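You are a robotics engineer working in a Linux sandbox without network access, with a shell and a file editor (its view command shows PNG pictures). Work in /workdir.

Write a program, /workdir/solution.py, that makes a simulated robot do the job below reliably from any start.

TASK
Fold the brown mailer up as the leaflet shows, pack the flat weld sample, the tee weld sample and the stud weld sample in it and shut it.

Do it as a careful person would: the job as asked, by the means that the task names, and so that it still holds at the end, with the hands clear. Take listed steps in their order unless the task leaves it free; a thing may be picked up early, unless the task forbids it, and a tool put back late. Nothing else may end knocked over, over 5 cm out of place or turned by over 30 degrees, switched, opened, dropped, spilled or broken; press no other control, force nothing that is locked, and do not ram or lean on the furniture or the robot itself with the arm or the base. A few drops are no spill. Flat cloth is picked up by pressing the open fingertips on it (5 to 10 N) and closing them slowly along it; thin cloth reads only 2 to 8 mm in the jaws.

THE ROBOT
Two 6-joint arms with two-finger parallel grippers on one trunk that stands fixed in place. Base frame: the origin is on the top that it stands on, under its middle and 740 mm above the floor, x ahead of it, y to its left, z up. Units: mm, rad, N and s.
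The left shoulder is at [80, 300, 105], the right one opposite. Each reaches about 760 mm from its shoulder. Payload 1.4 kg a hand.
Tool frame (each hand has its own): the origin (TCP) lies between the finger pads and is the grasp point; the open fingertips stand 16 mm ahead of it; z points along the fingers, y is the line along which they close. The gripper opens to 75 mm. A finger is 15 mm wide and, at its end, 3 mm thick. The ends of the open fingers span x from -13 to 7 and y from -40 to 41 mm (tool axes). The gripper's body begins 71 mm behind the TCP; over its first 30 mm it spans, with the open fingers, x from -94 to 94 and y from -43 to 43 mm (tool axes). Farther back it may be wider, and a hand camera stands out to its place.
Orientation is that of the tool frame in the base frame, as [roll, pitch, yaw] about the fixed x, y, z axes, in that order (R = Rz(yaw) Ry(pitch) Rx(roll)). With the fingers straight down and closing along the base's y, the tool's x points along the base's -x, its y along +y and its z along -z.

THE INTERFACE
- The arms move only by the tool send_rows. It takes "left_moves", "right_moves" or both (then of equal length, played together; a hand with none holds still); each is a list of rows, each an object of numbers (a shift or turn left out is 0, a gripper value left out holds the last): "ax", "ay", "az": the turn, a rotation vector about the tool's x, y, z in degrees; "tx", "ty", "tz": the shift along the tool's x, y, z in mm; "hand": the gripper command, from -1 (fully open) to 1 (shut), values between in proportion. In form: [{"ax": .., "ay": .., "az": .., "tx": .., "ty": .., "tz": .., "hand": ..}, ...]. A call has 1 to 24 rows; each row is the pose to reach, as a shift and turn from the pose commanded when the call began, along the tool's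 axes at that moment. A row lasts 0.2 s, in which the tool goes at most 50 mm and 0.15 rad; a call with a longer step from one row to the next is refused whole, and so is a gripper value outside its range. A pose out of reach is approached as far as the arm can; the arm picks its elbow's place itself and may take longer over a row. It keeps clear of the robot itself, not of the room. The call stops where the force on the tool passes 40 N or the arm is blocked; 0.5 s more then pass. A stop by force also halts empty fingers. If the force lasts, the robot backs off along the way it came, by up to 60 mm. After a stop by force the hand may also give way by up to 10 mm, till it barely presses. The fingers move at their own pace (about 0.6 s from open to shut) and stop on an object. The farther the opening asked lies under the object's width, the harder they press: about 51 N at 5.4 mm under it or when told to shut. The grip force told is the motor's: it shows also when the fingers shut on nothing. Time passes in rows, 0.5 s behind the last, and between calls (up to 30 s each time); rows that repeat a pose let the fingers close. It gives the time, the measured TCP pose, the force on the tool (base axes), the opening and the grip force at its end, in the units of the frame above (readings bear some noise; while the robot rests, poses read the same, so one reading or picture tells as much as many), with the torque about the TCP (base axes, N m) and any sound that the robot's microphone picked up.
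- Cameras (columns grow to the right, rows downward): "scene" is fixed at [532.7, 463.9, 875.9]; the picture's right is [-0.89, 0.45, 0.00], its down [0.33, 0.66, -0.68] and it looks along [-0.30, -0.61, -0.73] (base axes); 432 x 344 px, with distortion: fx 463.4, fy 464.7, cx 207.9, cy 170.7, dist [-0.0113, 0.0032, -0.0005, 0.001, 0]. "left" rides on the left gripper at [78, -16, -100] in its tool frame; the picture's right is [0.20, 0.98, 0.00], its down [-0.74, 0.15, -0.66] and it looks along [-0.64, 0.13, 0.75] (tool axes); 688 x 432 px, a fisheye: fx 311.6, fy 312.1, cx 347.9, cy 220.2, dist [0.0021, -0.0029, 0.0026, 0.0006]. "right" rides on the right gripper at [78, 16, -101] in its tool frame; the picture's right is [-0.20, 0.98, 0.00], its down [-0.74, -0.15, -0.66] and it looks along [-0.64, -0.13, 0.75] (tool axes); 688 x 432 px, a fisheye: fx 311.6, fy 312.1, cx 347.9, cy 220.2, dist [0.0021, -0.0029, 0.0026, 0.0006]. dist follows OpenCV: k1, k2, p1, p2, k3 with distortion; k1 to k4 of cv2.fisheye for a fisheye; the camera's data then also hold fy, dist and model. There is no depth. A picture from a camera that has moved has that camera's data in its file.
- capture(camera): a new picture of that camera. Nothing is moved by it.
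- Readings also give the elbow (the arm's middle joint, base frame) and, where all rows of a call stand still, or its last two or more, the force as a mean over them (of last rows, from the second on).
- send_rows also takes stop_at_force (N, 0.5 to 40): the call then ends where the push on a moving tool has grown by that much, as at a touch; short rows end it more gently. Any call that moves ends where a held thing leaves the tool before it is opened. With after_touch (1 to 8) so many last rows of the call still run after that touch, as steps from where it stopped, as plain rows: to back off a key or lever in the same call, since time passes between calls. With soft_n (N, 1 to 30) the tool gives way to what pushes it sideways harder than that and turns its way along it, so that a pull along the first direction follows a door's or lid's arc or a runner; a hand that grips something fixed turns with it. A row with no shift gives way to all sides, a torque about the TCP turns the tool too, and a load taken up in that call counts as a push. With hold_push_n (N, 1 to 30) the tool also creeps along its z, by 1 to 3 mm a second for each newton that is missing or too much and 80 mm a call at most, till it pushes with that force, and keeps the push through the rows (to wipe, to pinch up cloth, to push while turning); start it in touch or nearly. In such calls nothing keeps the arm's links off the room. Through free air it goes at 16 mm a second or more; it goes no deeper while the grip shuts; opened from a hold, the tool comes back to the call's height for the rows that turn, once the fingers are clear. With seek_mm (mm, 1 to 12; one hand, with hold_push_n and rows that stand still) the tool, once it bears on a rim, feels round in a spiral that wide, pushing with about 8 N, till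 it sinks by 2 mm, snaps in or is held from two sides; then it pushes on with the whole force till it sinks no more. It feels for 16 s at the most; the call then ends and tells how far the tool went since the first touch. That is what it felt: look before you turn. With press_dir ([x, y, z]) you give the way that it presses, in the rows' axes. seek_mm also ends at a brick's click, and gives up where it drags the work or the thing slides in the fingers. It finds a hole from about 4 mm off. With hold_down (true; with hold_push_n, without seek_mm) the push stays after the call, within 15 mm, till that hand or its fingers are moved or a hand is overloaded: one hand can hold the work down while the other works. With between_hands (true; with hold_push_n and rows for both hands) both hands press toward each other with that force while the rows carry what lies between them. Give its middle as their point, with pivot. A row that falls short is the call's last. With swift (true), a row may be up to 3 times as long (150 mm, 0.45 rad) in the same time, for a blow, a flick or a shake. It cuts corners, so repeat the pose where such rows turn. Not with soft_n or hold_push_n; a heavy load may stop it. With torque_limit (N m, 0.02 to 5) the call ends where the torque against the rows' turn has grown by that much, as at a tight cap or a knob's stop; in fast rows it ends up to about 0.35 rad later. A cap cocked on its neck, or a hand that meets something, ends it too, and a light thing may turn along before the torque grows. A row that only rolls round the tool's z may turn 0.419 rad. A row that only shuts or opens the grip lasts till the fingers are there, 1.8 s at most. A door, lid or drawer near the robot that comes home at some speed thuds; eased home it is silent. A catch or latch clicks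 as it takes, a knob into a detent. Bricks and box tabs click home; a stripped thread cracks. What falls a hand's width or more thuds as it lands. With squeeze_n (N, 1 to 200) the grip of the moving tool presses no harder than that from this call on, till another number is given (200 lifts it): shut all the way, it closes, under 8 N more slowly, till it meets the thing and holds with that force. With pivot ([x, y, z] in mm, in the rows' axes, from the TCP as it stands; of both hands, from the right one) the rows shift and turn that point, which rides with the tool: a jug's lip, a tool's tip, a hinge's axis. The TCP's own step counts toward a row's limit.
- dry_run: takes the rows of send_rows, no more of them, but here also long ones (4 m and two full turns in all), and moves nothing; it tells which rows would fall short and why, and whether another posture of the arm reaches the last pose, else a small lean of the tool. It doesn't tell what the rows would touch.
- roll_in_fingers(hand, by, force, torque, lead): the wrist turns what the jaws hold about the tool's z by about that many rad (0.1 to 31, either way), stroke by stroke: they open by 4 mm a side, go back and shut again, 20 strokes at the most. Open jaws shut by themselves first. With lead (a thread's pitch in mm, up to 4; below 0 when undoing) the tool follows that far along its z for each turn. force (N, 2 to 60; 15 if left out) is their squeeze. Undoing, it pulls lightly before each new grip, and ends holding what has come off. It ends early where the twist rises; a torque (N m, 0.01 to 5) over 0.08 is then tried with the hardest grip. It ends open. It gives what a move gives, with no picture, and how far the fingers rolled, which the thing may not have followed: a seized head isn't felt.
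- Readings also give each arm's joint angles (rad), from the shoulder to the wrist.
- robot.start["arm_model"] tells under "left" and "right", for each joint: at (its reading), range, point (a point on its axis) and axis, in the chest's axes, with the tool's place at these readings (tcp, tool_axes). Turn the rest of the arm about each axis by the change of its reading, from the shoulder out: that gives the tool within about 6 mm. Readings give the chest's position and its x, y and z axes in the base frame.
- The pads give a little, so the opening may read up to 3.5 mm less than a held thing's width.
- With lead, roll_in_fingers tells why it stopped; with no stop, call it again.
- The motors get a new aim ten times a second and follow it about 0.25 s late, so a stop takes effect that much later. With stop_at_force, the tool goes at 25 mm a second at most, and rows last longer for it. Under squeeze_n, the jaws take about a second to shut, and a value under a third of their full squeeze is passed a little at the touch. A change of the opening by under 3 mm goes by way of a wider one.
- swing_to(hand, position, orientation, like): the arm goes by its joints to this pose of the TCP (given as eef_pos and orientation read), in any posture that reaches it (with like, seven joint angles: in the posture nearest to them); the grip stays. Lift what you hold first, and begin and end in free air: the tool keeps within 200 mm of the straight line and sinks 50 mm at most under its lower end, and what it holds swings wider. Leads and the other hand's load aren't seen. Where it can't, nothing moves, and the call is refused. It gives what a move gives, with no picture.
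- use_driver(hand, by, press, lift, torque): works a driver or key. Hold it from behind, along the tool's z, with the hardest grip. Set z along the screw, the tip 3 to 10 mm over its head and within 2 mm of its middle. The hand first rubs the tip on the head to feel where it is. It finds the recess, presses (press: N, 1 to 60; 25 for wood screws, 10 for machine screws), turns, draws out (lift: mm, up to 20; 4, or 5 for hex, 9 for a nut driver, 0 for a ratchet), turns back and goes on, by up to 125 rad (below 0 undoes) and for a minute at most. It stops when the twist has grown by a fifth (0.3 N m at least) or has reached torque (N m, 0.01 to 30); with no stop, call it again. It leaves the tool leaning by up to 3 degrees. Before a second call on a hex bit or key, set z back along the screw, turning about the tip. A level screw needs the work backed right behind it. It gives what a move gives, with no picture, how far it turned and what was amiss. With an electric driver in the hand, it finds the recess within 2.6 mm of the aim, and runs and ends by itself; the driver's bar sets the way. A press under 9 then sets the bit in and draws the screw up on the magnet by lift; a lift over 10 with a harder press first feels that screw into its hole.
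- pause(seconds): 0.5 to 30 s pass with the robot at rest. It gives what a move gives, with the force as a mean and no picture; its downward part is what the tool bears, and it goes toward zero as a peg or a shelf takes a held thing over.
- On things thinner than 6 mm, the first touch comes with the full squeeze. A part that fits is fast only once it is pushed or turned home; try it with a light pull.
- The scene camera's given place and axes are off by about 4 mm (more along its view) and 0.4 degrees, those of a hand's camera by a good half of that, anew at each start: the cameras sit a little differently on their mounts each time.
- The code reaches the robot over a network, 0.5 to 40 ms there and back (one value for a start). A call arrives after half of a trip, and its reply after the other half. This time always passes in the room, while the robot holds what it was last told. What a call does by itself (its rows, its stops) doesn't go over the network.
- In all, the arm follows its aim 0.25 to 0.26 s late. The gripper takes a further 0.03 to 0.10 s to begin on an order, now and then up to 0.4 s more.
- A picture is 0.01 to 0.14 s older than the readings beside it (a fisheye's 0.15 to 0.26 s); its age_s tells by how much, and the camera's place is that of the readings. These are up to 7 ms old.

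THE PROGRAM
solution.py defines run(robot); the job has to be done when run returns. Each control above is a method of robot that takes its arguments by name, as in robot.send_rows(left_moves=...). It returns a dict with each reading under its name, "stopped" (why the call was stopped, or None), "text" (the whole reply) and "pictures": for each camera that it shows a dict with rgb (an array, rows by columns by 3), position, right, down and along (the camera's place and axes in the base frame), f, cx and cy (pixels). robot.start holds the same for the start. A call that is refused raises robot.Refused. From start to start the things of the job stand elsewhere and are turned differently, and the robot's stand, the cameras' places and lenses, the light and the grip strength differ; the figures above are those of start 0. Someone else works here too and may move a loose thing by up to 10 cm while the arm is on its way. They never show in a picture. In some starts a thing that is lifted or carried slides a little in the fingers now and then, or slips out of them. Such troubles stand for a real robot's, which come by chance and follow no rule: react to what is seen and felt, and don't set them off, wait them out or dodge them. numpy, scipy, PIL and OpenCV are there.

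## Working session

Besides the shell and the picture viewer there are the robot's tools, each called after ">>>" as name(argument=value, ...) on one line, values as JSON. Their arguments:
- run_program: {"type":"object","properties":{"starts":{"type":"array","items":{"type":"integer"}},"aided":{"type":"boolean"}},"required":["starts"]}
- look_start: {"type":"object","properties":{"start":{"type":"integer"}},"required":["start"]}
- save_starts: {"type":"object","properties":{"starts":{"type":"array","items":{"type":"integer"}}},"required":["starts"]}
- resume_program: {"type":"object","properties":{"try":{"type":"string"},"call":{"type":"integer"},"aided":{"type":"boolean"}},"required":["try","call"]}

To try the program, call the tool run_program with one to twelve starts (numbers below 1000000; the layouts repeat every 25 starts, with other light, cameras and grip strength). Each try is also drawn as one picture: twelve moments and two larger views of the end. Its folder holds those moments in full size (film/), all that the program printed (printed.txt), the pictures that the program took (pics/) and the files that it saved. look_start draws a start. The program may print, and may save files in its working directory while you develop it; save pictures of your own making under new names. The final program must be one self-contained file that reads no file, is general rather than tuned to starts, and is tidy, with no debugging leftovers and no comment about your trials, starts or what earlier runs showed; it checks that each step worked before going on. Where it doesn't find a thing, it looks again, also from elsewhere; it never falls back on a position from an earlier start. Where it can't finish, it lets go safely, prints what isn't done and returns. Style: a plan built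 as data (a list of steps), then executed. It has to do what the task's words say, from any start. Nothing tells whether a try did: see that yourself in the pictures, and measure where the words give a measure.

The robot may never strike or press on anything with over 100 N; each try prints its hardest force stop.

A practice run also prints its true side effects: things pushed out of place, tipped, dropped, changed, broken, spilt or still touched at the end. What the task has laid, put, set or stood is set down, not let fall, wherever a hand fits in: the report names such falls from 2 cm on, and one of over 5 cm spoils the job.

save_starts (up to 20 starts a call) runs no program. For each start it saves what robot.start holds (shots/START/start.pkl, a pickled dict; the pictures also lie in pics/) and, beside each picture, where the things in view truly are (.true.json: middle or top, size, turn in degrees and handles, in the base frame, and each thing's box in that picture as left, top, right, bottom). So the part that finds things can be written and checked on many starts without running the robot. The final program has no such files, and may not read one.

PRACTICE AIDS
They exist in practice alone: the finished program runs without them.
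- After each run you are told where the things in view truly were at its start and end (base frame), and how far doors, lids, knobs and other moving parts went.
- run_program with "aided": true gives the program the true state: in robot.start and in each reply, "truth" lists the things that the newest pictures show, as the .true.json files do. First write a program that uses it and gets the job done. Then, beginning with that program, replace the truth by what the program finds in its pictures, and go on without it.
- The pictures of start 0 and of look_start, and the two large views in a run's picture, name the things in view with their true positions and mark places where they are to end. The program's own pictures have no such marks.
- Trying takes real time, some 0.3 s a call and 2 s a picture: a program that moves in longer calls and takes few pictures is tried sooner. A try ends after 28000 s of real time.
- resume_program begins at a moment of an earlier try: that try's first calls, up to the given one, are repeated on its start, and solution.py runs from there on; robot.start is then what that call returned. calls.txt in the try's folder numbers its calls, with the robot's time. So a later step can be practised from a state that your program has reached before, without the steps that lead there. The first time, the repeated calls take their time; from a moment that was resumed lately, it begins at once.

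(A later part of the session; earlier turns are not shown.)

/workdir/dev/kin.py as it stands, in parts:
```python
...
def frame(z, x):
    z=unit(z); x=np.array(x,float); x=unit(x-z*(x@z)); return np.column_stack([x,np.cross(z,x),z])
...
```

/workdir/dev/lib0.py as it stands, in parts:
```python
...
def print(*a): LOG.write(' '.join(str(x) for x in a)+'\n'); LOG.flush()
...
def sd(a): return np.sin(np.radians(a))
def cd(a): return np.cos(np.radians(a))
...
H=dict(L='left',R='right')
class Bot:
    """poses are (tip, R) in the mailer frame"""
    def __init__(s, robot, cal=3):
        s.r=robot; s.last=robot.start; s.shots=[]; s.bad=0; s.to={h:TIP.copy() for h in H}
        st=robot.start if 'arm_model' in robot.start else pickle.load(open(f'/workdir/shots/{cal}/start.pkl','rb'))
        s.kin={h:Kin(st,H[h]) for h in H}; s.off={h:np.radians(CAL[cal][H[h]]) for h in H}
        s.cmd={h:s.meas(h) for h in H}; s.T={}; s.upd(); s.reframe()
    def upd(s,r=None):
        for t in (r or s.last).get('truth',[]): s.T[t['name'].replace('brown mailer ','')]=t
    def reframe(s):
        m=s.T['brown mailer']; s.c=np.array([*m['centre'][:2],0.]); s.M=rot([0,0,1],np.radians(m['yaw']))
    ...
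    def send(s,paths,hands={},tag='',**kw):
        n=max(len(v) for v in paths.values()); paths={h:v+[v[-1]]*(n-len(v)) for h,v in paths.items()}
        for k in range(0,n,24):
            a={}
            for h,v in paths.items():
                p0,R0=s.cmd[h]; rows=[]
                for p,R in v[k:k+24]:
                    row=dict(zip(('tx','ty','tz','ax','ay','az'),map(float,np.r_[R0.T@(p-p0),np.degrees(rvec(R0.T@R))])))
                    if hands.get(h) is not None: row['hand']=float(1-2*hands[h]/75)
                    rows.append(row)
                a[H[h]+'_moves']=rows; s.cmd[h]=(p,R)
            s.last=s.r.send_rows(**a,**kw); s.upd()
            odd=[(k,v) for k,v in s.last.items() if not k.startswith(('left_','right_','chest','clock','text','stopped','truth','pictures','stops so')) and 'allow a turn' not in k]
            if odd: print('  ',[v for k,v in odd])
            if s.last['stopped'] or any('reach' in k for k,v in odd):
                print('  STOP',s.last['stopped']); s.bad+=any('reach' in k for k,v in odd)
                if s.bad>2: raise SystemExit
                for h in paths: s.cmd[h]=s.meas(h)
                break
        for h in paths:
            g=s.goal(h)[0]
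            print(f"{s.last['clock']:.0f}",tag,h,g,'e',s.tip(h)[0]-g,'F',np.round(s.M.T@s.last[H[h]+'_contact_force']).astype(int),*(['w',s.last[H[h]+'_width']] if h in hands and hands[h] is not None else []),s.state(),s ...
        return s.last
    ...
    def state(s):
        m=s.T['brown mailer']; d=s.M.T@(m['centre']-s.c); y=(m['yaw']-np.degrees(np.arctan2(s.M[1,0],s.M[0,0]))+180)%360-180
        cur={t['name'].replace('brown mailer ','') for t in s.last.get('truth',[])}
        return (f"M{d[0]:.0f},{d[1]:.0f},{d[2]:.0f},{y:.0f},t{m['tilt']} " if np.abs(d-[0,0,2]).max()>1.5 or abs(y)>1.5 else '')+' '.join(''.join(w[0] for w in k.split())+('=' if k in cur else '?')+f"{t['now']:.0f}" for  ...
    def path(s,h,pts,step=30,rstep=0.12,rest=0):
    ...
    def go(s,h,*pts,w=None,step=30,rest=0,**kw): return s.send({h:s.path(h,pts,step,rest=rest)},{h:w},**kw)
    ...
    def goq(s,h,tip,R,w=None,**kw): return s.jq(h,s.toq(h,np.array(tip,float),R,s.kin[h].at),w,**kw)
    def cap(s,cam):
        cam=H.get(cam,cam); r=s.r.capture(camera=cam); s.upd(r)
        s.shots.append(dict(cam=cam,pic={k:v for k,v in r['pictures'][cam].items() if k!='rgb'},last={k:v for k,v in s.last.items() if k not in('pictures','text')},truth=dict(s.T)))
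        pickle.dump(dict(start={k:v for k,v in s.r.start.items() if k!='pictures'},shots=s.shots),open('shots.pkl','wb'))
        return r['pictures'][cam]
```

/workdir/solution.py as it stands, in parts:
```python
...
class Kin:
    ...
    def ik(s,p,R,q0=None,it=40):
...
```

View /tmp/m.png

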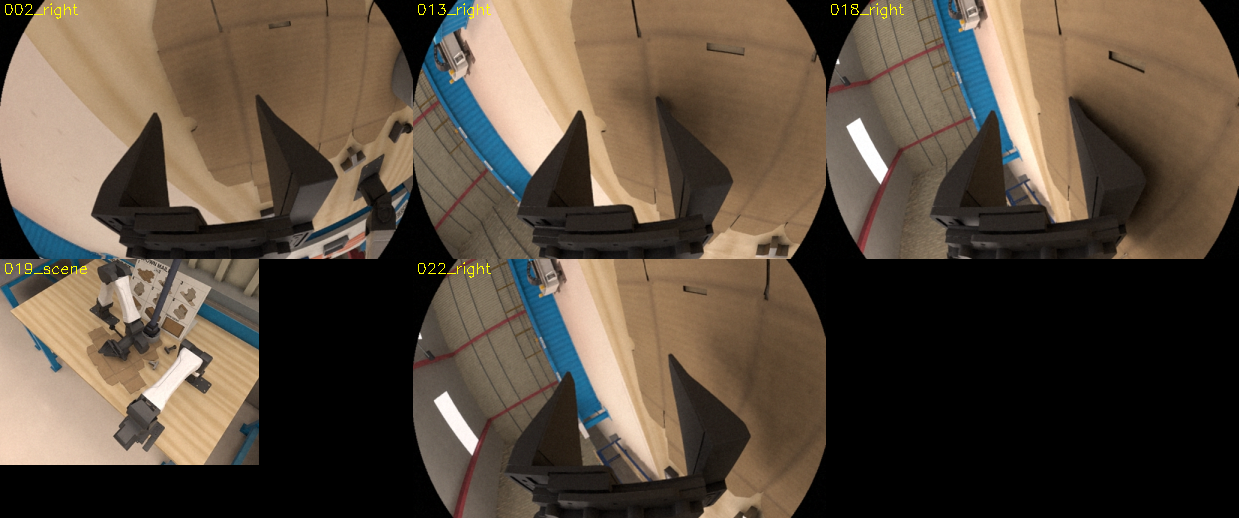

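```bash
cd /workdir; sed -i "s/{t\['now'\]:.0f}/{t['now']:.1f}/" dev/lib0.py; dev/mk <<'E'
def run(robot):
    b=Bot(robot,3)
    def P(th,w,z=-3,X=-35,Y=-46):
        R=frame((0,-sd(th),-cd(th)),(-1,0,0)); return np.array([X,Y,z])-R[:,1]*w/2,R
    b.goq('R',*P(-3,75,50,Y=-41),w=75); b.cap('R')
    for sq,z,ths in((11,-8,(4,4,4,4,8,8,8,8)),(18,-11,(4,4,4,8,8,8,14,14)),(11,-8,(25,25,25,25))):
        b.reframe(); print('---',sq)
        b.go('R',P(-3,75,12,Y=-41),rest=2,w=75,squeeze_n=200)
        b.go('R',P(-3,75,z,Y=-41),step=5,rest=2)
        b.go('R',P(-3,75,z,Y=-41),w=56,rest=1,squeeze_n=sq)
        w=b.last['right_width']
        for th in ths:
            b.go('R',P(th,w,z,Y=-113+w),rest=1)
        b.go('R',P(0,75,20,Y=-41),w=75,squeeze_n=200)
E
```

```text
(no output)
```

>>> run_program(starts=[3], aided=true)

```text
start 3: the program ran to its end; ended at 56 s after 34 calls; force stops 0; side effects: none; picture: runs/018_start3/film.png
truly, at the start (base frame, mm): brown mailer middle [223.0, -50.0, 2.0], turned 75.0 degrees; flat weld sample middle [326.0, 233.0, 9.0], turned 83.0 degrees; brown mailer inside top [219.0, -49.0, 3.0], turned 75.0 degrees; tee weld sample middle [134.0, 122.0, 9.0], turned -169.0 degrees; stud weld sample middle [-3.0, 135.0, 11.0], turned 159.0 degrees; brown mailer left front ear middle [274.0, -174.0, 2.0], turned to -0.0 degrees (shut 90.0, open 0.0); brown mailer right inner wall middle [271.0, 130.0, 2.0], turned to -0.0 degrees (shut 90.0, open 0.0); brown mailer right wall top middle [262.0, 98.0, 2.0], turned to -0.0 degrees (shut 90.0, open 0.0); brown mailer left inner wall middle [176.0, -229.0, 2.0], turned to -0.0 degrees (shut 90.0, open 0.0); brown mailer left wall top middle [184.0, -198.0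, 2.0], turned to -0.0 degrees (shut 90.0, open 0.0); brown mailer left outer wall middle [193.0, -165.0, 2.0], turned to -0.0 degrees (shut 90.0, open 0.0); brown mailer front wall middle [302.0, -71.0, 2.0], turned to 0.0 degrees (shut 90.0, open 0.0); brown mailer right front ear middle [328.0, 34.0, 2.0], turned to -0.0 degrees (shut 90.0, open 0.0); brown mailer right outer wall middle [253.0, 65.0, 2.0], turned to -0.0 degrees (shut 90.0, open 0.0); brown mailer right back ear middle [173.0, 75.0, 2.0], turned to 0.0 degrees (shut 90.0, open 0.0); brown mailer left back ear middle [118.0, -133.0, 2.0], turned to 0.0 degrees (shut 90.0, open 0.0)
truly, at the end (base frame, mm): brown mailer middle [231.0, -52.0, 2.0], turned 76.0 degrees; flat weld sample middle [326.0, 233.0, 9.0], turned 83.0 degrees; brown mailer inside top [227.0, -51.0, 3.0], turned 76.0 degrees; tee weld sample middle [134.0, 122.0, 9.0], turned -169.0 degrees; stud weld sample middle [-3.0, 135.0, 11.0], turned 159.0 degrees; brown mailer front wall middle [310.0, -72.0, 5.0], turned to 6.0 degrees (shut 90.0, open 0.0); brown mailer left front ear middle [282.0, -176.0, 5.0], turned to 0.1 degrees (shut 90.0, open 0.0); brown mailer left outer wall middle [201.0, -167.0, 2.0], turned to 0.2 degrees (shut 90.0, open 0.0); brown mailer right front ear middle [335.0, 32.0, 5.0], turned to 0.0 degrees (shut 90.0, open 0.0); brown mailer left wall top middle [193.0, -200.0, 2.0], turned to -0.0 degrees (shut 90.0, open 0.0); brown mailer back wall middle [151.0, -32.0, 2.0], turned to -0.0 degrees (shut 90.0, open 0.0); brown mailer right outer wall middle [260.0, 63.0, 2.0], turned to 0.3 degrees (shut 90.0, open 0.0); brown mailer left inner wall middle [185.0, -232.0, 2.0], turned to -0.0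 degrees (shut 90.0, open 0.0); brown mailer left back ear middle [126.0, -136.0, 2.0], turned to 0.1 degrees (shut 90.0, open 0.0); brown mailer right wall top middle [268.0, 96.0, 2.0], turned to -0.1 degrees (shut 90.0, open 0.0); brown mailer right back ear middle [179.0, 72.0, 2.0], turned to 0.0 degrees (shut 90.0, open 0.0)
truly, parts that move: brown mailer left front ear turns from 90 (shut) to 0 (open) degrees: -0 at the start, -0 to 0.1 on the way, 0.1 at the end; brown mailer right inner wall turns from 90 (shut) to 0 (open) degrees: -0 at the start, -0 to -0 on the way, -0 at the end; brown mailer right wall top turns from 90 (shut) to 0 (open) degrees: -0 at the start, -0.1 to -0 on the way, -0.1 at the end; brown mailer left inner wall turns from 90 (shut) to 0 (open) degrees: -0 at the start, -0 to -0 on the way, -0 at the end; brown mailer left wall top turns from 90 (shut) to 0 (open) degrees: -0 at the start, -0 to -0 on the way, -0 at the end; brown mailer left outer wall turns from 90 (shut) to 0 (open) degrees: -0 at the start, -0 to 0.5 on the way, 0.2 at the end; brown mailer front wall turns from 90 (shut) to 0 (open) degrees: 0 at the start, 0 to 11 on the way, 6 at the end; brown mailer right front ear turns from 90 (shut) to 0 (open) degrees: -0 at the start, -0 to -0 on the way, 0 at the end
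```

```bash
cd /workdir; dev/last 3 0.6
```

```text
3 R [-35 -78.4 48.1] e [-4.7 1.1 -2.6] F [6 -5 0] w 75.0 
--- 11
4 R [-35 -78.4 10.1] e [0.3 0.8 1.4] F [-1 0 3] w 75.0 
6 R [-35 -78.4 -9.9] e [-3.3 1.1 8.3] F [2 4 21] 
12 R [-35 -78.4 -9.9] e [-3.1 1.2 8.3] F [4 -3 20] w 68.8 M-0,-2,2,0,t0 
13 R [-35 -78.5 -5.6] e [-3.2 2 7.8] F [2 -3 22] M-0,-2,2,0,t0 fw=6.6 
14 R [-35 -78.5 -5.6] e [-3.2 1.9 7.7] F [3 -3 23] M-0,-2,2,0,t0 fw=6.6 
15 R [-35 -78.5 -5.6] e [-3.2 1.9 7.8] F [2 -3 22] M-0,-2,2,0,t0 fw=6.6 
16 R [-35 -78.5 -5.6] e [-3.2 1.9 7.8] F [3 -2 23] M-0,-2,2,0,t0 fw=6.6 
17 R [-35 -78.3 -3.2] e [-3.5 2.5 7.6] F [1 0 22] M-0,-2,2,0,t0 
19 R [-35 -78.3 -3.2] e [-3.6 2.2 7.7] F [2 -1 21] M-0,-3,2,0,t0 
20 R [-35 -78.3 -3.2] e [-3.6 2.2 7.6] F [4 1 22] M-0,-3,2,0,t0 
21 R [-35 -78.3 -3.2] e [-3.6 2.2 7.6] F [3 0 22] M-0,-3,2,0,t0 
22 R [-35 -78.5 20 ] e [2 -5.4 -0.6] F [-5 2 -1] w 75.0 M-0,-3,2,0,t0 
--- 18
23 R [-35 -78.4 10.1] e [-0.2 -1.2 -0.2] F [-5 4 0] w 75.0 
25 R [-35 -78.4 -12.9] e [-4 1 10.3] F [2 1 25] 
31 R [-35 -78.4 -12.9] e [-4.1 0.9 10.3] F [3 -2 23] w 65.8 M-0,-2,2,1,t0 
33 R [-35 -80 -8.7] e [-4 2.7 9.6] F [3 -1 23] M-0,-2,2,1,t0 fw=6.4 
34 R [-35 -80 -8.7] e [-4.2 2.7 9.6] F [4 -3 23] M-0,-2,2,1,t0 fw=6.4 
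34 R [-35 -80 -8.7] e [-4.2 2.7 9.6] F [3 -2 24] M-0,-2,2,1,t0 fw=6.4 
35 R [-35 -79.8 -6.4] e [-4.4 2.8 9.9] F [3 -1 24] M-0,-2,2,1,t0 fw=10.9 
36 R [-35 -79.8 -6.4] e [-4.4 2.8 10 ] F [3 -1 24] M-0,-2,2,1,t0 fw=10.9 
37 R [-35 -79.8 -6.4] e [-4.4 2.7 10 ] F [2 -3 24] M-0,-2,2,1,t0 fw=11.0 
39 R [-35 -79.1 -3 ] e [-4.1 -1.9 10.7] F [2 1 24] 
40 R [-35 -79.1 -3 ] e [-4.1 -1.9 10.8] F [2 2 23] 
41 R [-35 -78.5 20 ] e [3 -3.7 0.4] F [-5 4 0] w 75.0 fw=2.3 
--- 11
42 R [-35 -78.4 10.1] e [0.4 -0.8 1.3] F [0 1 1] w 75.0 fw=2.3 
44 R [-35 -78.4 -9.9] e [-2.7 0.9 8.5] F [4 3 22] fw=2.3 
50 R [-35 -78.4 -9.9] e [-3.1 0.9 8.1] F [3 -2 22] w 68.3 M-0,-3,2,0,t0 fw=2.3 
52 R [-35 -75.6 6.4] e [-3.1 0.8 7.6] F [1 6 22] M-0,-3,2,0,t0 fw=6.0 
53 R [-35 -75.6 6.4] e [-3.2 0.7 7.6] F [1 6 21] M-0,-4,2,0,t0 fw=6.0 
54 R [-35 -75.6 6.4] e [-3.2 0.6 7.7] F [0 5 21] M-0,-4,2,0,t0 fw=6.0 
55 R [-35 -75.6 6.4] e [-3.3 0.6 7.6] F [1 5 22] M-0,-4,2,0,t0 fw=6.0 
56 R [-35 -78.5 20 ] e [0.5 -2.7 0.2] F [-6 4 -1] w 75.0 M-0,-4,2,0,t0 fw=6.0 
/workdir/runs/018_start3
```

```bash
cd /workdir
dev/mk <<'E'
def run(robot):
    b=Bot(robot,3)
    def P(th,w,z=-3,X=-35,Y=-46):
        R=frame((0,-sd(th),-cd(th)),(-1,0,0)); return np.array([X,Y,z])-R[:,1]*w/2,R
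    b.goq('R',*P(-3,75,50,Y=-41),w=75); b.cap('R')
    for sq,z,ths in((14,-9,(7,)),(14,-9,(8,12,16)),(14,-9,(10,20,30)),(14,-9,(10,20,30,40))):
        b.reframe(); print('---',sq)
        b.go('R',P(-3,75,12,Y=-41),rest=2,w=75,squeeze_n=200)
        b.go('R',P(-3,75,z,Y=-41),step=5,rest=2)
        b.go('R',P(-3,75,z,Y=-41),w=58,rest=1,squeeze_n=sq)
        w=b.last['right_width']
        for th in ths:
            b.go('R',P(th,w,z,Y=-113+w))
        b.go('R',P(th,w,z,Y=-113+w),w=75,squeeze_n=200)
        b.go('R',P(th,75,20,Y=-41),P(0,75,50,Y=-41))
    b.cap('R')
    b.go('R',P(0,75,50,Y=-41),rest=23)
E
```

```text
(no output)
```

>>> run_program(starts=[3], aided=true)

```text
start 3: the program ran to its end; ended at 69 s after 35 calls; force stops 1, the hardest at 40 N; side effects: none; picture: runs/019_start3/film.png
truly, at the start (base frame, mm): brown mailer middle [223.0, -50.0, 2.0], turned 75.0 degrees; flat weld sample middle [326.0, 233.0, 9.0], turned 83.0 degrees; brown mailer inside top [219.0, -49.0, 3.0], turned 75.0 degrees; tee weld sample middle [134.0, 122.0, 9.0], turned -169.0 degrees; stud weld sample middle [-3.0, 135.0, 11.0], turned 159.0 degrees; brown mailer left front ear middle [274.0, -174.0, 2.0], turned to -0.0 degrees (shut 90.0, open 0.0); brown mailer right inner wall middle [271.0, 130.0, 2.0], turned to -0.0 degrees (shut 90.0, open 0.0); brown mailer right wall top middle [262.0, 98.0, 2.0], turned to -0.0 degrees (shut 90.0, open 0.0); brown mailer left inner wall middle [176.0, -229.0, 2.0], turned to -0.0 degrees (shut 90.0, open 0.0); brown mailer left wall top middle [184.0, -198.0, 2.0], turned to -0.0 degrees (shut 90.0, open 0.0); brown mailer left outer wall middle [193.0, -165.0, 2.0], turned to -0.0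 degrees (shut 90.0, open 0.0); brown mailer front wall middle [302.0, -71.0, 2.0], turned to 0.0 degrees (shut 90.0, open 0.0); brown mailer right front ear middle [328.0, 34.0, 2.0], turned to -0.0 degrees (shut 90.0, open 0.0); brown mailer right outer wall middle [253.0, 65.0, 2.0], turned to -0.0 degrees (shut 90.0, open 0.0); brown mailer right back ear middle [173.0, 75.0, 2.0], turned to 0.0 degrees (shut 90.0, open 0.0); brown mailer left back ear middle [118.0, -133.0, 2.0], turned to 0.0 degrees (shut 90.0, open 0.0)
truly, at the end (base frame, mm): brown mailer middle [231.0, -53.0, 2.0], turned 75.0 degrees; flat weld sample middle [326.0, 233.0, 9.0], turned 83.0 degrees; brown mailer inside top [227.0, -52.0, 3.0], turned 75.0 degrees; tee weld sample middle [134.0, 122.0, 9.0], turned -169.0 degrees; stud weld sample middle [-3.0, 135.0, 11.0], turned 159.0 degrees; brown mailer front wall middle [309.0, -73.0, 11.0], turned to 17.7 degrees (shut 90.0, open 0.0); brown mailer left front ear middle [281.0, -177.0, 10.0], turned to 0.0 degrees (shut 90.0, open 0.0); brown mailer left outer wall middle [201.0, -168.0, 2.0], turned to 0.0 degrees (shut 90.0, open 0.0); brown mailer right front ear middle [335.0, 31.0, 10.0], turned to 0.0 degrees (shut 90.0, open 0.0); brown mailer left wall top middle [193.0, -201.0, 2.0], turned to -0.0 degrees (shut 90.0, open 0.0); brown mailer back wall middle [152.0, -32.0, 2.0], turned to -0.0 degrees (shut 90.0, open 0.0); brown mailer left inner wall middle [184.0, -233.0, 2.0], turned to -0.0 degrees (shut 90.0, open 0.0); brown mailer right outer wall middle [261.0, 62.0, 2.0], turned to 0.3 degrees (shut 90.0, open 0.0); brown mailer left back ear middle [126.0, -136.0, 2.0], turned to 0.0 degrees (shut 90.0, open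 0.0); brown mailer right wall top middle [269.0, 95.0, 2.0], turned to -0.1 degrees (shut 90.0, open 0.0); brown mailer right back ear middle [180.0, 72.0, 2.0], turned to 0.2 degrees (shut 90.0, open 0.0)
truly, parts that move: brown mailer left front ear turns from 90 (shut) to 0 (open) degrees: -0 at the start, -0 to -0 on the way, 0 at the end; brown mailer right inner wall turns from 90 (shut) to 0 (open) degrees: -0 at the start, -0 to -0 on the way, -0 at the end; brown mailer right wall top turns from 90 (shut) to 0 (open) degrees: -0 at the start, -0.1 to -0 on the way, -0.1 at the end; brown mailer left inner wall turns from 90 (shut) to 0 (open) degrees: -0 at the start, -0 to -0 on the way, -0 at the end; brown mailer left wall top turns from 90 (shut) to 0 (open) degrees: -0 at the start, -0 to -0 on the way, -0 at the end; brown mailer left outer wall turns from 90 (shut) to 0 (open) degrees: -0 at the start, -0 to 0.2 on the way, 0 at the end; brown mailer front wall turns from 90 (shut) to 0 (open) degrees: 0 at the start, 0 to 43.2 on the way, 17.7 at the end; brown mailer right front ear turns from 90 (shut) to 0 (open) degrees: -0 at the start, -0 to -0 on the way, 0 at the end
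```

```bash
cd /workdir; dev/last 3 0.6
```

```text
3 R [-35 -78.4 48.1] e [-4.3 0.9 -2.1] F [5 -4 0] w 75.0 
--- 14
4 R [-35 -78.4 10.1] e [-0.1 1.4 1.6] F [-1 0 3] w 75.0 
6 R [-35 -78.4 -10.9] e [-3.6 1.4 9.2] F [3 3 22] 
12 R [-35 -78.4 -10.9] e [-3.3 0.4 8.9] F [2 -1 24] w 65.9 M-0,-3,2,0,t0 
13 R [-35 -79.8 -5 ] e [-4.4 2.5 8 ] F [2 -1 24] M-0,-3,2,0,t0 fw=9.4 
14 R [-35 -79.8 -5 ] e [-2.6 -2 11.9] F [4 -3 5] w 74.7 
16 R [-35 -78.5 50 ] e [2.3 -1.6 -0 ] F [-5 4 -2] 
--- 14
17 R [-35 -78.4 10.1] e [-1 1.6 3.8] F [0 1 2] w 74.8 
19 R [-35 -78.4 -10.9] e [-1.9 0.9 9.6] F [4 2 21] 
25 R [-35 -78.4 -10.9] e [-2.2 0.2 9.3] F [4 -3 20] w 66.0 M-0,-2,2,0,t0 
26 R [-35 -79.7 -4.4] e [-3.3 3.2 7.8] F [3 -1 24] M-0,-2,2,0,t0 fw=10.6 
26 R [-35 -79.3 -2.1] e [-3.8 3.2 8 ] F [2 0 26] M-0,-2,2,0,t0 fw=15.2 
28 R [-35 -78.7 0.1] e [-4.4 0.4 8.9] F [3 3 25] M-0,-2,2,0,t0 fw=19.9 
29 R [-35 -78.7 0.1] e [-1.9 -5.6 14.4] F [1 0 4] w 74.8 fw=4.0 
31 R [-35 -78.5 50 ] e [3.3 -4 0.7] F [-5 3 -1] fw=4.0 
--- 14
32 R [-35 -78.4 10 ] e [-0.2 1.7 2.3] F [1 0 2] w 75.0 fw=4.0 
34 R [-35 -78.4 -10.9] e [-2 1.6 9.5] F [0 4 21] fw=4.0 
40 R [-35 -78.4 -10.9] e [-2.7 0.8 8.9] F [4 -2 22] w 67.4 M-0,-3,2,0,t0 fw=4.0 
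41 R [-35 -78.8 -3.1] e [-2.9 2.5 8.3] F [3 -1 24] M-0,-3,2,0,t0 fw=17.6 
42 R [-35 -77.3 2.5] e [-3.7 1.4 8.8] F [2 3 25] M-0,-3,2,0,t0 fw=29.0 
44 R [-35 -74.8 7.9] e [-2.2 -2 10.4] F [-1 7 22] M1,-2,2,0,t0 fw=12.4 
45 R [-35 -74.8 7.9] e [-2.1 -6.6 14 ] F [1 5 23] w 74.3 M-0,-3,2,0,t0 fw=12.4 
47 R [-35 -78.5 50 ] e [2.3 -5.2 0.8] F [-4 3 -1] M1,-2,2,1,t0 fw=12.4 
--- 14
48 R [-35 -78.4 10.1] e [-0.5 -0 1.3] F [0 2 3] w 75.0 fw=12.4 
50 R [-35 -78.4 -10.9] e [-3 1.3 8.8] F [3 2 23] fw=12.4 
56 R [-35 -78.4 -10.9] e [-4.1 1.1 8.1] F [4 -2 23] w 66.4 M-0,-4,2,0,t0 fw=12.2 
57 R [-35 -79.3 -3.2] e [-4.6 2.6 7.9] F [3 -1 27] M-0,-4,2,0,t0 fw=26.1 
 STOP stopped in row 2 (right hand): the force on the tool passed its limit at 40 N (the readings are from after the stop); the commanded pose is now the measured one
59 R [-37.7 -78.3 13 ] e [0 0 0] F [5 -1 10] M-0,-2,2,0,t0 fw=34.6 
60 R [-35 -75.4 7.6] e [-5 0.2 7.5] F [1 7 27] M-0,-2,2,0,t0 fw=43.2 
61 R [-35 -72 12.4] e [-2.7 -3.5 10 ] F [1 8 20] M-1,-5,2,0,t0 fw=17.7 
62 R [-35 -72 12.4] e [-3.1 -8.9 15.9] F [3 7 22] w 74.1 M-1,-8,2,-1,t0 fw=17.7 
64 R [-35 -78.5 50.1] e [0.6 -5.5 -1.6] F [-4 3 -1] M-1,-5,2,-1,t0 fw=17.7 
69 R [-35 -78.5 50 ] e [-0.8 -1.3 -1.2] F [-3 2 0] M-1,-5,2,-1,t0 fw=17.7 
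/workdir/runs/019_start3
```

```bash
cd /workdir
python3 - <<'E'
import pickle,json
s=pickle.load(open('shots/3/start.pkl','rb')); print(s.keys())
import glob; print(glob.glob('shots/3/*'),glob.glob('shots/3/*/*'))
E
cat runs/019_start3/calls.txt | tail -5; head -c 900 shots/3/pics/*scene*.true.json
```

```text
dict_keys(['stopped', 'text', 'clock', 'left_eef_pos', 'left_orientation', 'left_contact_force', 'left_wrist_torque', 'left_width', 'left_finger_force', 'left_joint angles', 'left_elbow', 'right_eef_pos', 'right_orientation', 'right_contact_force', 'right_wrist_torque', 'right_width', 'right_finger_force', 'right_joint angles', 'right_elbow', 'chest position', 'chest axes', 'pictures', 'arm_model'])
['shots/3/start.pkl', 'shots/3/pics'] ['shots/3/pics/000_scene.png', 'shots/3/pics/000_left.json', 'shots/3/pics/000_left.png', 'shots/3/pics/000_scene.json', 'shots/3/pics/000_scene.true.json', 'shots/3/pics/000_right.true.json', 'shots/3/pics/000_right.png', 'shots/3/pics/000_left.true.json', 'shots/3/pics/000_right.json']
31 60.8 s send_rows
32 61.8 s send_rows
33 63.9 s send_rows
34 63.9 s capture
35 69.2 s send_rows
{"time_s": 0.0, "things": [{"name": "brown mailer", "centre": [223.0, -50.0, 2.0], "size": [176.0, 103.0, 3.0], "yaw": 75.0, "tilt": 0, "foot_top_z": [0.0, 3.0], "box": [164, 135, 222, 192]}, {"name": "flat weld sample", "centre": [326.0, 233.0, 9.0], "size": [100.0, 30.0, 18.0], "yaw": 83.0, "tilt": 0, "foot_top_z": [0.0, 18.0]}, {"name": "brown mailer inside", "top": [219.0, -49.0, 3.0], "size": [132.0, 76.0], "yaw": 75.0}, {"name": "tee weld sample", "centre": [134.0, 122.0, 9.0], "size": [50.0, 44.0, 18.0], "yaw": -169.0, "tilt": 0, "foot_top_z": [0.0, 18.0], "box": [247, 169, 266, 186]}, {"name": "stud weld sample", "centre": [-3.0, 135.0, 11.0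], "size": [58.0, 38.0, 21.0], "yaw": 159.0, "tilt": 0, "foot_top_z": [0.0, 21.0], "box": [273, 143, 295, 159]}, {"name": "brown mailer left front ear", "centre": [274.0, -174.0, 2.0], "handles": [[266.0, -190.0, 2.0]], "moves": "turns", "axis
```

```bash
cd /workdir; cat > dev/fake <<'E'
#!/usr/bin/env python3
# fake START [run]: offline pass over solution.py (perfect tracking), prints IK warnings, gaps, low points
import sys,os,pickle,json,numpy as np
os.chdir('/tmp'); G={}; exec(open('/workdir/solution.py').read(),G)
n=sys.argv[1]; st=pickle.load(open(f'/workdir/shots/{n}/start.pkl','rb')); T=json.load(open(f'/workdir/shots/{n}/pics/000_scene.true.json'))['things']
if len(sys.argv)>2:
    import glob; sh=pickle.load(open(glob.glob(f'/workdir/runs/{sys.argv[2]}*/shots.pkl')[0],'rb'))['shots'][-1]
    st.update(sh['last']); T=list(sh['truth'].values())
st['truth']=T; J=G['J']; Rot=G['Rot']
class R:
    Refused=Exception
    def __init__(s): s.start=st; s.cur=dict(st); s.k={h:G['Kin'](st,h) for h in('left','right')}; s.n=0
    def send_rows(s,**kw):
        c=dict(s.cur); s.n+=1; base={h:(np.array(c[h+'_eef_pos']),G['rpy'](c[h+'_orientation'])) for h in s.k}; N=max(len(kw.get(h+'_moves',[])) for h in s.k); g=1e9; pole=1e9; low={}; lim={}
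        for i in range(N):
            S={}
            for h,k in s.k.items():
                q=np.array(c[h+'_joint angles'])
                if h+'_moves' in kw:
                    r=kw[h+'_moves'][i]; p=base[h][0]+base[h][1]@[r['tx'],r['ty'],r['tz']]; M=base[h][1]@Rot.from_rotvec(np.radians([r['ax'],r['ay'],r['az']])).as_matrix()
                    q[J],e,m=k.ik(p,M,q[J]); lim[h]=min(lim.get(h,9),m); c[h+'_joint angles']=q; c[h+'_eef_pos']=p; c[h+'_orientation']=Rot.from_matrix(M).as_euler('xyz')
                    if 'hand' in r: c[h+'_width']=(1-r['hand'])*37.5
                off=np.radians(G['CAL'][int(n)][h]) if 'CAL' in G and int(n) in G['CAL'] else 0
                S[h]=G['arm_spheres'](k,q[J]+off,c[h+'_width'],1 if h=='right' else -1); pole=min(pole,G['gap'](S[h],G['POLE']))
                B=S[h][:-1]; B=B[B[:,3]>8.5]; low[h]=min(low.get(h,99),(B[:,2]-B[:,3]).min())
            g=min(g,G['gap'](S['left'],S['right']))
        bad=[f'gap {g:.0f}']*int(g<20)+[f'pole {pole:.0f}']*int(pole<15)+[f'low {h} {v:.0f}' for h,v in low.items() if v<5]+[f'lim {h} {v:.2f} {np.round(c[h+"_joint angles"],2).tolist()}' for h,v in lim.items() if v<0.03]
        if bad: print('call',s.n,bad)
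        c['clock']+=N*.2+.5; s.cur=c; return c
    def capture(s,camera): s.n+=1; return dict(pictures={camera:dict(rgb=None)},truth=T)
r=R(); G['run'](r); print(r.n,'calls',round(r.cur['clock']),'s'); os.system('grep -m5 warn /tmp/log.txt')
E
chmod +x dev/fake
dev/mk <<'E'
def run(robot):
    b=Bot(robot,3)
    def RX(th): return frame((0,-sd(th),-cd(th)),(-1,0,0))
    def O(ph,th,r,w=75,X=-45,under=8):
        R=RX(th); e=np.array([X,-51.6-r*cd(ph),1.5+r*sd(ph)]); return e+R[:,2]*under+R[:,1]*w/2,R
    def S(ph,r=22,X=-45): return np.array([X,-51.6-r*cd(ph),1.5+r*sd(ph)]),RX(ph-90)
    RL=frame((-sd(35),0,-cd(35)),(1,0,0))
    b.go('R',O(60,-15,90)); b.cap('R')
    b.goq('L',(75,25,50),RL,w=40); b.go('L',(75,25,10),rest=1); b.go('L',(75,25,-10),step=5,rest=1)
    b.go('R',O(18,-15,72),rest=1); b.go('R',O(18,-15,56),step=6,rest=1)
    for ph in(30,45,60,75): b.go('R',O(ph,-15,54,under=8+(ph-18)/4))
    b.go('R',O(85,-10,54,under=30))
    b.go('R',S(85),w=0,rest=3); b.cap('R'); b.cap('scene')
    b.go('L',(110,25,60),(160,25,100))
    for top in(90,120,145):
        b.go('R',S(top),rest=1,w=0)
        b.go('R',S(top-35),rest=1,w=60); b.go('R',S(top-35),rest=3)
        b.cap('R')
        b.go('R',S(top-35),rest=2,w=0)
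E
dev/fake 3 019
```

```text
call 3 ['gap 2']
call 4 ['gap 14']
call 5 ['gap 20']
call 6 ['gap 16']
call 7 ['gap 5']
call 8 ['gap 5']
call 9 ['gap 8']
call 10 ['gap 12']
call 11 ['gap 14']
call 12 ['gap -13']
call 13 ['gap -1']
call 16 ['gap 13']
call 28 ['low right 4']
31 calls 100 s
```

```bash
cd /workdir; sed -i "s/b.goq('L',(75,25,50),RL,w=40); b.go('L',(75,25,10),rest=1); b.go('L',(75,25,-10),step=5,rest=1)/b.goq('L',(140,0,60),RL,w=40); b.go('L',(105,0,10),rest=1); b.go('L',(105,0,-12),step=5,rest=1)/; s/b.go('L',(110,25,60),(160,25,100))/b.go('L',(130,0,50),(200,0,100))/; s/X=-45/X=-55/g" solution.py; dev/fake 3 019
```

```text
call 12 ['gap 13']
call 13 ['gap 18']
call 28 ['low right 4']
31 calls 100 s
```

>>> resume_program(try="runs/019_start3", call=35, aided=true)

```text
start 3: the program ran to its end; ended at 108 s after 31 calls; force stops 2, the hardest at 47 N; side effects: none; picture: runs/020_start3/film.png
truly, at the start (base frame, mm): brown mailer middle [223.0, -50.0, 2.0], turned 75.0 degrees; flat weld sample middle [326.0, 233.0, 9.0], turned 83.0 degrees; brown mailer inside top [219.0, -49.0, 3.0], turned 75.0 degrees; tee weld sample middle [134.0, 122.0, 9.0], turned -169.0 degrees; stud weld sample middle [-3.0, 135.0, 11.0], turned 159.0 degrees; brown mailer left front ear middle [274.0, -174.0, 2.0], turned to -0.0 degrees (shut 90.0, open 0.0); brown mailer right inner wall middle [271.0, 130.0, 2.0], turned to -0.0 degrees (shut 90.0, open 0.0); brown mailer right wall top middle [262.0, 98.0, 2.0], turned to -0.0 degrees (shut 90.0, open 0.0); brown mailer left inner wall middle [176.0, -229.0, 2.0], turned to -0.0 degrees (shut 90.0, open 0.0); brown mailer left wall top middle [184.0, -198.0, 2.0], turned to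 -0.0 degrees (shut 90.0, open 0.0); brown mailer left outer wall middle [193.0, -165.0, 2.0], turned to -0.0 degrees (shut 90.0, open 0.0); brown mailer front wall middle [302.0, -71.0, 2.0], turned to 0.0 degrees (shut 90.0, open 0.0); brown mailer right front ear middle [328.0, 34.0, 2.0], turned to -0.0 degrees (shut 90.0, open 0.0); brown mailer right outer wall middle [253.0, 65.0, 2.0], turned to -0.0 degrees (shut 90.0, open 0.0); brown mailer right back ear middle [173.0, 75.0, 2.0], turned to 0.0 degrees (shut 90.0, open 0.0); brown mailer left back ear middle [118.0, -133.0, 2.0], turned to 0.0 degrees (shut 90.0, open 0.0)
truly, at the end (base frame, mm): brown mailer middle [160.0, -12.0, 2.0], turned 51.0 degrees; flat weld sample middle [326.0, 233.0, 9.0], turned 83.0 degrees; brown mailer inside top [157.0, -10.0, 3.0], turned 51.0 degrees; tee weld sample middle [151.0, 162.0, 9.0], turned 153.0 degrees; stud weld sample middle [-7.0, 203.0, 11.0], turned -151.0 degrees; brown mailer front wall middle [223.0, -64.0, 8.0], turned to 13.4 degrees (shut 90.0, open 0.0); brown mailer right inner wall middle [278.0, 131.0, 2.0], turned to 0.0 degrees (shut 90.0, open 0.0); brown mailer left front ear middle [154.0, -146.0, 8.0], turned to 0.0 degrees (shut 90.0, open 0.0); brown mailer right wall top middle [257.0, 106.0, 2.0], turned to 0.6 degrees (shut 90.0, open 0.0); brown mailer right outer wall middle [236.0, 80.0, 2.0], turned to 0.1 degrees (shut 90.0, open 0.0); brown mailer right front ear middle [290.0, 20.0, 8.0], turned to 0.4 degrees (shut 90.0, open 0.0); brown mailer right back ear middle [166.0, 122.0, 3.0], turned to 0.6 degrees (shut 90.0, open 0.0); brown mailer left outer wall middle [85.0, -104.0, 2.0], turned to 0.1 degrees (shut 90.0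, open 0.0); brown mailer left wall top middle [63.0, -130.0, 2.0], turned to -0.0 degrees (shut 90.0, open 0.0); brown mailer right lid wing middle [98.0, 168.0, 3.0], turned to 1.3 degrees (shut 90.0, open 0.0); brown mailer left inner wall middle [42.0, -156.0, 2.0], turned to -0.0 degrees (shut 90.0, open 0.0)
truly, parts that move: brown mailer left front ear turns from 90 (shut) to 0 (open) degrees: -0 at the start, -0 to -0 on the way, 0 at the end; brown mailer right inner wall turns from 90 (shut) to 0 (open) degrees: -0 at the start, -0.1 to -0 on the way, 0 at the end; brown mailer right wall top turns from 90 (shut) to 0 (open) degrees: -0 at the start, -0.1 to 0.6 on the way, 0.6 at the end; brown mailer left inner wall turns from 90 (shut) to 0 (open) degrees: -0 at the start, -0 to -0 on the way, -0 at the end; brown mailer left wall top turns from 90 (shut) to 0 (open) degrees: -0 at the start, -0 to -0 on the way, -0 at the end; brown mailer left outer wall turns from 90 (shut) to 0 (open) degrees: -0 at the start, -0 to 0.2 on the way, 0.1 at the end; brown mailer front wall turns from 90 (shut) to 0 (open) degrees: 0 at the start, 0 to 43.2 on the way, 13.4 at the end; brown mailer right front ear turns from 90 (shut) to 0 (open) degrees: -0 at the start, -0 to 0.4 on the way, 0.4 at the end
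```

```bash
cd /workdir; dev/last 3 0.6
```

```text
70 R [-55 -58.3 81.5] e [0.4 -4 -2.4] F [-5 4 -2] fw=17.7 
74 L [140.1 0.3 60.1] e [4 0.2 -1.9] F [0 -5 1] w 40.0 fw=17.7 
76 L [105.1 0.2 10 ] e [0.9 3.6 0.6] F [4 5 3] fw=17.7 
 STOP stopped in row 6 (left hand): the force on the tool passed its limit at 47 N (the readings are from after the stop); the commanded pose is now the measured one
78 L [105.3 4.3 9.9] e [0 0 0] F [2 0 10] fw=17.7 
79 R [-55 -81.8 25.7] e [-1.8 1.4 0.8] F [0 1 2] fw=17.7 
80 R [-55 -66.5 20.8] e [-3.5 -1.2 -1.1] F [5 -5 0] fw=17.7 
81 R [-55 -59.3 27.6] e [-1.6 -4.8 -3.3] F [4 -6 0] M-1,2,2,-1,t0 fw=20.7 
82 R [-55 -49.7 35.1] e [-0.4 -8.2 -3.1] F [3 -6 -1] M0,6,5,-3,t2 fw=23.2 rbe=2.0 row=2.2 
83 R [-55 -37.6 40.1] e [-2.3 -8.8 -2.1] F [3 -7 -1] M2,14,6,-6,t3 fw=26.4 rbe=2.6 row=2.9 
83 R [-55 -23.6 41.9] e [-4.5 -10 -1.2] F [3 -6 -1] M4,23,6,-9,t3 fw=29.0 rbe=2.7 row=3.0 
84 R [-55 -14.2 32.3] e [-9.6 -3 2.2] F [1 -5 1] M7,34,3,-15,t1 fw=28.7 rbe=1.4 row=1.2 
86 R [-55 -53.5 23.4] e [-3 1.5 1.5] F [-5 4 -1] w 0.0 M14,48,2,-21,t0 fw=18.4 rbe=1.4 rlw=1.4 
87 L [200.1 0.3 100.1] e [4 0.2 -2.8] F [0 0 -3] M14,48,2,-21,t0 fw=18.4 rbe=1.4 rlw=1.3 
88 R [-55 -51.6 23.5] e [-2.6 1.3 -0.1] F [4 -4 0] w 0.0 M14,48,2,-21,t0 fw=18.4 rbe=1.4 rlw=1.3 
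90 R [-55 -64.2 19.5] e [-0.9 -3.1 -1.8] F [-5 5 0] w 60.1 M14,48,2,-21,t0 fw=18.4 rbe=1.4 rlw=1.3 
92 R [-55 -64.2 19.5] e [-1.3 -1.8 -1 ] F [-4 5 0] M14,48,2,-21,t0 fw=18.4 rbe=1.4 rlw=1.3 
93 R [-55 -64.2 19.5] e [-1.4 -1.4 -0.4] F [1 -1 2] w 0.0 M14,48,2,-21,t0 fw=18.4 rbe=1.4 rlw=1.3 
96 R [-55 -40.6 20.6] e [-1.8 1.4 -0.2] F [2 -1 1] w 0.0 M15,57,2,-21,t0 fw=15.2 rbe=1.4 rlw?1.3 
98 R [-55 -53.5 23.4] e [-1.6 -1.1 -1.9] F [-5 4 -1] w 59.6 M18,72,2,-23,t0 fw=13.3 rlw=1.3 
99 R [-55 -53.5 23.4] e [-1.6 -0.2 -1.9] F [-4 3 -1] M18,72,2,-23,t0 fw=13.3 rlw=1.3 
101 R [-55 -53.5 23.4] e [-1 0.4 -1.7] F [-4 2 -1] w 0.0 M18,72,2,-23,t0 fw=13.3 rlw=1.3 
103 R [-55 -33.6 14.2] e [-2.3 1.1 -1.8] F [-2 -1 2] w 0.0 M18,72,2,-23,t0 fw=12.2 rlw?1.3 
105 R [-55 -44.1 22.2] e [-1.4 -2.4 -1.6] F [0 -1 -3] w 60.2 M21,79,2,-24,t0 fw=13.2 rlw=1.3 
106 R [-55.1 -44.1 22.2] e [-1.5 -2.2 -1.6] F [1 -2 -3] M21,79,2,-24,t0 fw=13.4 rlw=1.3 
108 R [-55.1 -44.1 22.2] e [-1.1 -0.6 -1.8] F [0 0 -3] w 0.0 M21,79,2,-24,t0 fw=13.4 rlw=1.3 
/workdir/runs/020_start3
```

View /tmp/m.png

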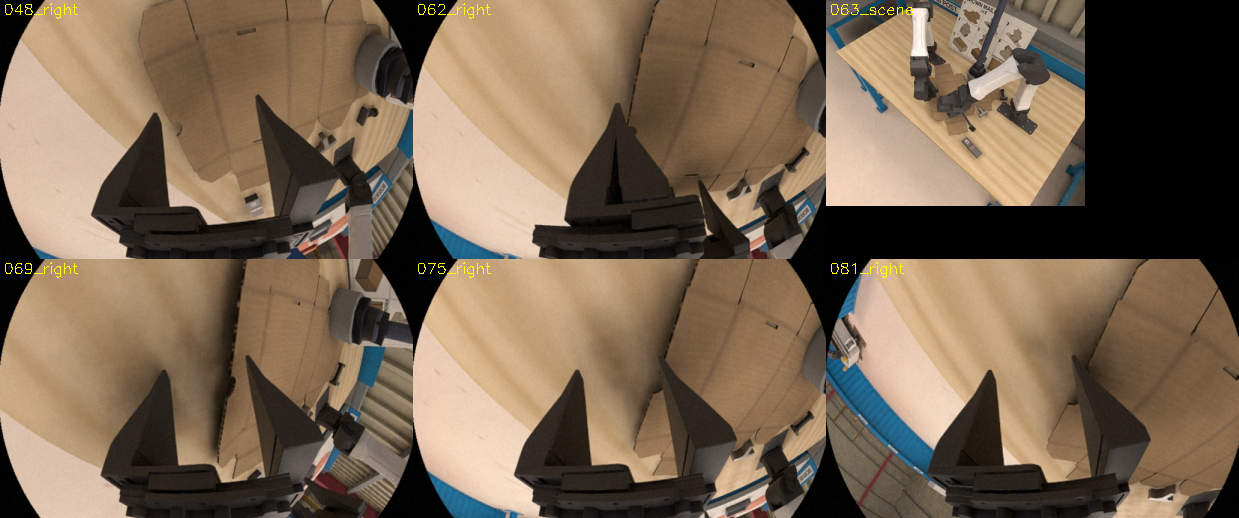

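```bash
cd /workdir; python3 - <<'E'
s=open('dev/lib0.py').read()
s=s.replace("            s.last=s.r.send_rows(**a,**kw); s.upd()\n","            s.last=s.r.send_rows(**a,**kw); s.upd()\n            s.calls.append(dict(cmd=dict(s.cmd),kw=kw,last={k:v for k,v in s.last.items() if k not in('pictures',)})); pickle.dump(s.calls,open('calls.pkl','wb'))\n")
s=s.replace("s.shots=[];","s.shots=[]; s.calls=[];")
s=s.replace("*(['w',s.last[H[h]+'_width']] if h in hands and hands[h] is not None else [])","'w',s.last[H[h]+'_width']")
open('dev/lib0.py','w').write(s)
E
dev/mk <<'E'
def run(robot):
    b=Bot(robot,3)
    def RX(th): return frame((0,-sd(th),-cd(th)),(-1,0,0))
    def P(th,w,z=-3,X=-35,Y=-46):
        R=RX(th); return np.array([X,Y,z])-R[:,1]*w/2,R
    def S(ph,r=22,X=-35): return np.array([X,-51.6-r*cd(ph),1.5+r*sd(ph)]),RX(ph-90)
    b.cap('R')
    for k in range(5):
        b.reframe(); s=b.T['front wall']['now']; print('---',s); z=-8
        b.go('R',P(-2,75,12,Y=-42),rest=2,w=75,squeeze_n=200)
        b.go('R',P(-2,75,z,Y=-42),step=5,rest=2)
        b.go('R',P(-2,75,z,Y=-42),w=0,rest=1,squeeze_n=9)
        w=b.last['right_width']
        if w<20: break
        for th in(12,24,32,40):
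            b.go('R',P(th-5,w,z-th/8,Y=-44),P(th,w,z-th/8,Y=-44+th/8))
            if b.last['right_width']<20: break
        b.go('R',P(th,w,z-th/8,Y=-44+th/8),w=75,squeeze_n=200)
        b.go('R',P(th,75,20,Y=-35),P(0,75,70,Y=-41))
    b.cap('R')
E
```

```text
(no output)
```

>>> resume_program(try="runs/019_start3", call=35, aided=true)

```text
start 3: the program ran to its end; ended at 113 s after 23 calls; force stops 0; side effects: post box is still touched; post box front is still touched; picture: runs/021_start3/film.png
truly, at the start (base frame, mm): brown mailer middle [223.0, -50.0, 2.0], turned 75.0 degrees; flat weld sample middle [326.0, 233.0, 9.0], turned 83.0 degrees; brown mailer inside top [219.0, -49.0, 3.0], turned 75.0 degrees; tee weld sample middle [134.0, 122.0, 9.0], turned -169.0 degrees; stud weld sample middle [-3.0, 135.0, 11.0], turned 159.0 degrees; brown mailer left front ear middle [274.0, -174.0, 2.0], turned to -0.0 degrees (shut 90.0, open 0.0); brown mailer right inner wall middle [271.0, 130.0, 2.0], turned to -0.0 degrees (shut 90.0, open 0.0); brown mailer right wall top middle [262.0, 98.0, 2.0], turned to -0.0 degrees (shut 90.0, open 0.0); brown mailer left inner wall middle [176.0, -229.0, 2.0], turned to -0.0 degrees (shut 90.0, open 0.0); brown mailer left wall top middle [184.0, -198.0, 2.0], turned to -0.0 degrees (shut 90.0, open 0.0); brown mailer left outer wall middle [193.0, -165.0, 2.0], turned to -0.0 degrees (shut 90.0, open 0.0); brown mailer front wall middle [302.0, -71.0, 2.0], turned to 0.0 degrees (shut 90.0, open 0.0); brown mailer right front ear middle [328.0, 34.0, 2.0], turned to -0.0 degrees (shut 90.0, open 0.0); brown mailer right outer wall middle [253.0, 65.0, 2.0], turned to -0.0 degrees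 (shut 90.0, open 0.0); brown mailer right back ear middle [173.0, 75.0, 2.0], turned to 0.0 degrees (shut 90.0, open 0.0); brown mailer left back ear middle [118.0, -133.0, 2.0], turned to 0.0 degrees (shut 90.0, open 0.0)
truly, at the end (base frame, mm): brown mailer middle [248.0, -57.0, 2.0], turned 78.0 degrees; flat weld sample middle [326.0, 233.0, 9.0], turned 83.0 degrees; brown mailer inside top [244.0, -56.0, 3.0], turned 78.0 degrees; tee weld sample middle [134.0, 122.0, 9.0], turned -169.0 degrees; stud weld sample middle [-3.0, 135.0, 11.0], turned 159.0 degrees; brown mailer front wall middle [307.0, -70.0, 30.0], turned to 73.0 degrees (shut 90.0, open 0.0); brown mailer left front ear middle [285.0, -175.0, 29.0], turned to 0.0 degrees (shut 90.0, open 0.0); brown mailer left outer wall middle [224.0, -173.0, 2.0], turned to 1.0 degrees (shut 90.0, open 0.0); brown mailer left wall top middle [217.0, -207.0, 3.0], turned to -0.0 degrees (shut 90.0, open 0.0); brown mailer back wall middle [168.0, -40.0, 2.0], turned to -0.0 degrees (shut 90.0, open 0.0); brown mailer right front ear middle [329.0, 36.0, 29.0], turned to 0.0 degrees (shut 90.0, open 0.0); brown mailer left back ear middle [147.0, -145.0, 2.0], turned to 0.3 degrees (shut 90.0, open 0.0); brown mailer left inner wall middle [210.0, -239.0, 3.0], turned to -0.0 degrees (shut 90.0, open 0.0); brown mailer right outer wall middle [273.0, 59.0, 2.0], turned to 0.3 degrees (shut 90.0, open 0.0); brown mailer right wall top middle [280.0, 93.0, 2.0], turned to -0.2 degrees (shut 90.0, open 0.0); brown mailer right back ear middle [192.0, 65.0, 2.0], turned to 0.2 degrees (shut 90.0, open 0.0)
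truly, parts that move: brown mailer left front ear turns from 90 (shut) to 0 (open) degrees: -0 at the start, -0 to -0 on the way, 0 at the end; brown mailer right inner wall turns from 90 (shut) to 0 (open) degrees: -0 at the start, -0.1 to -0 on the way, -0.1 at the end; brown mailer right wall top turns from 90 (shut) to 0 (open) degrees: -0 at the start, -0.2 to -0 on the way, -0.2 at the end; brown mailer left inner wall turns from 90 (shut) to 0 (open) degrees: -0 at the start, -0 to -0 on the way, -0 at the end; brown mailer left wall top turns from 90 (shut) to 0 (open) degrees: -0 at the start, -0 to -0 on the way, -0 at the end; brown mailer left outer wall turns from 90 (shut) to 0 (open) degrees: -0 at the start, -0 to 1 on the way, 1 at the end; brown mailer front wall turns from 90 (shut) to 0 (open) degrees: 0 at the start, 0 to 127 on the way, 73 at the end; brown mailer right front ear turns from 90 (shut) to 0 (open) degrees: -0 at the start, -0 to -0 on the way, 0 at the end
```

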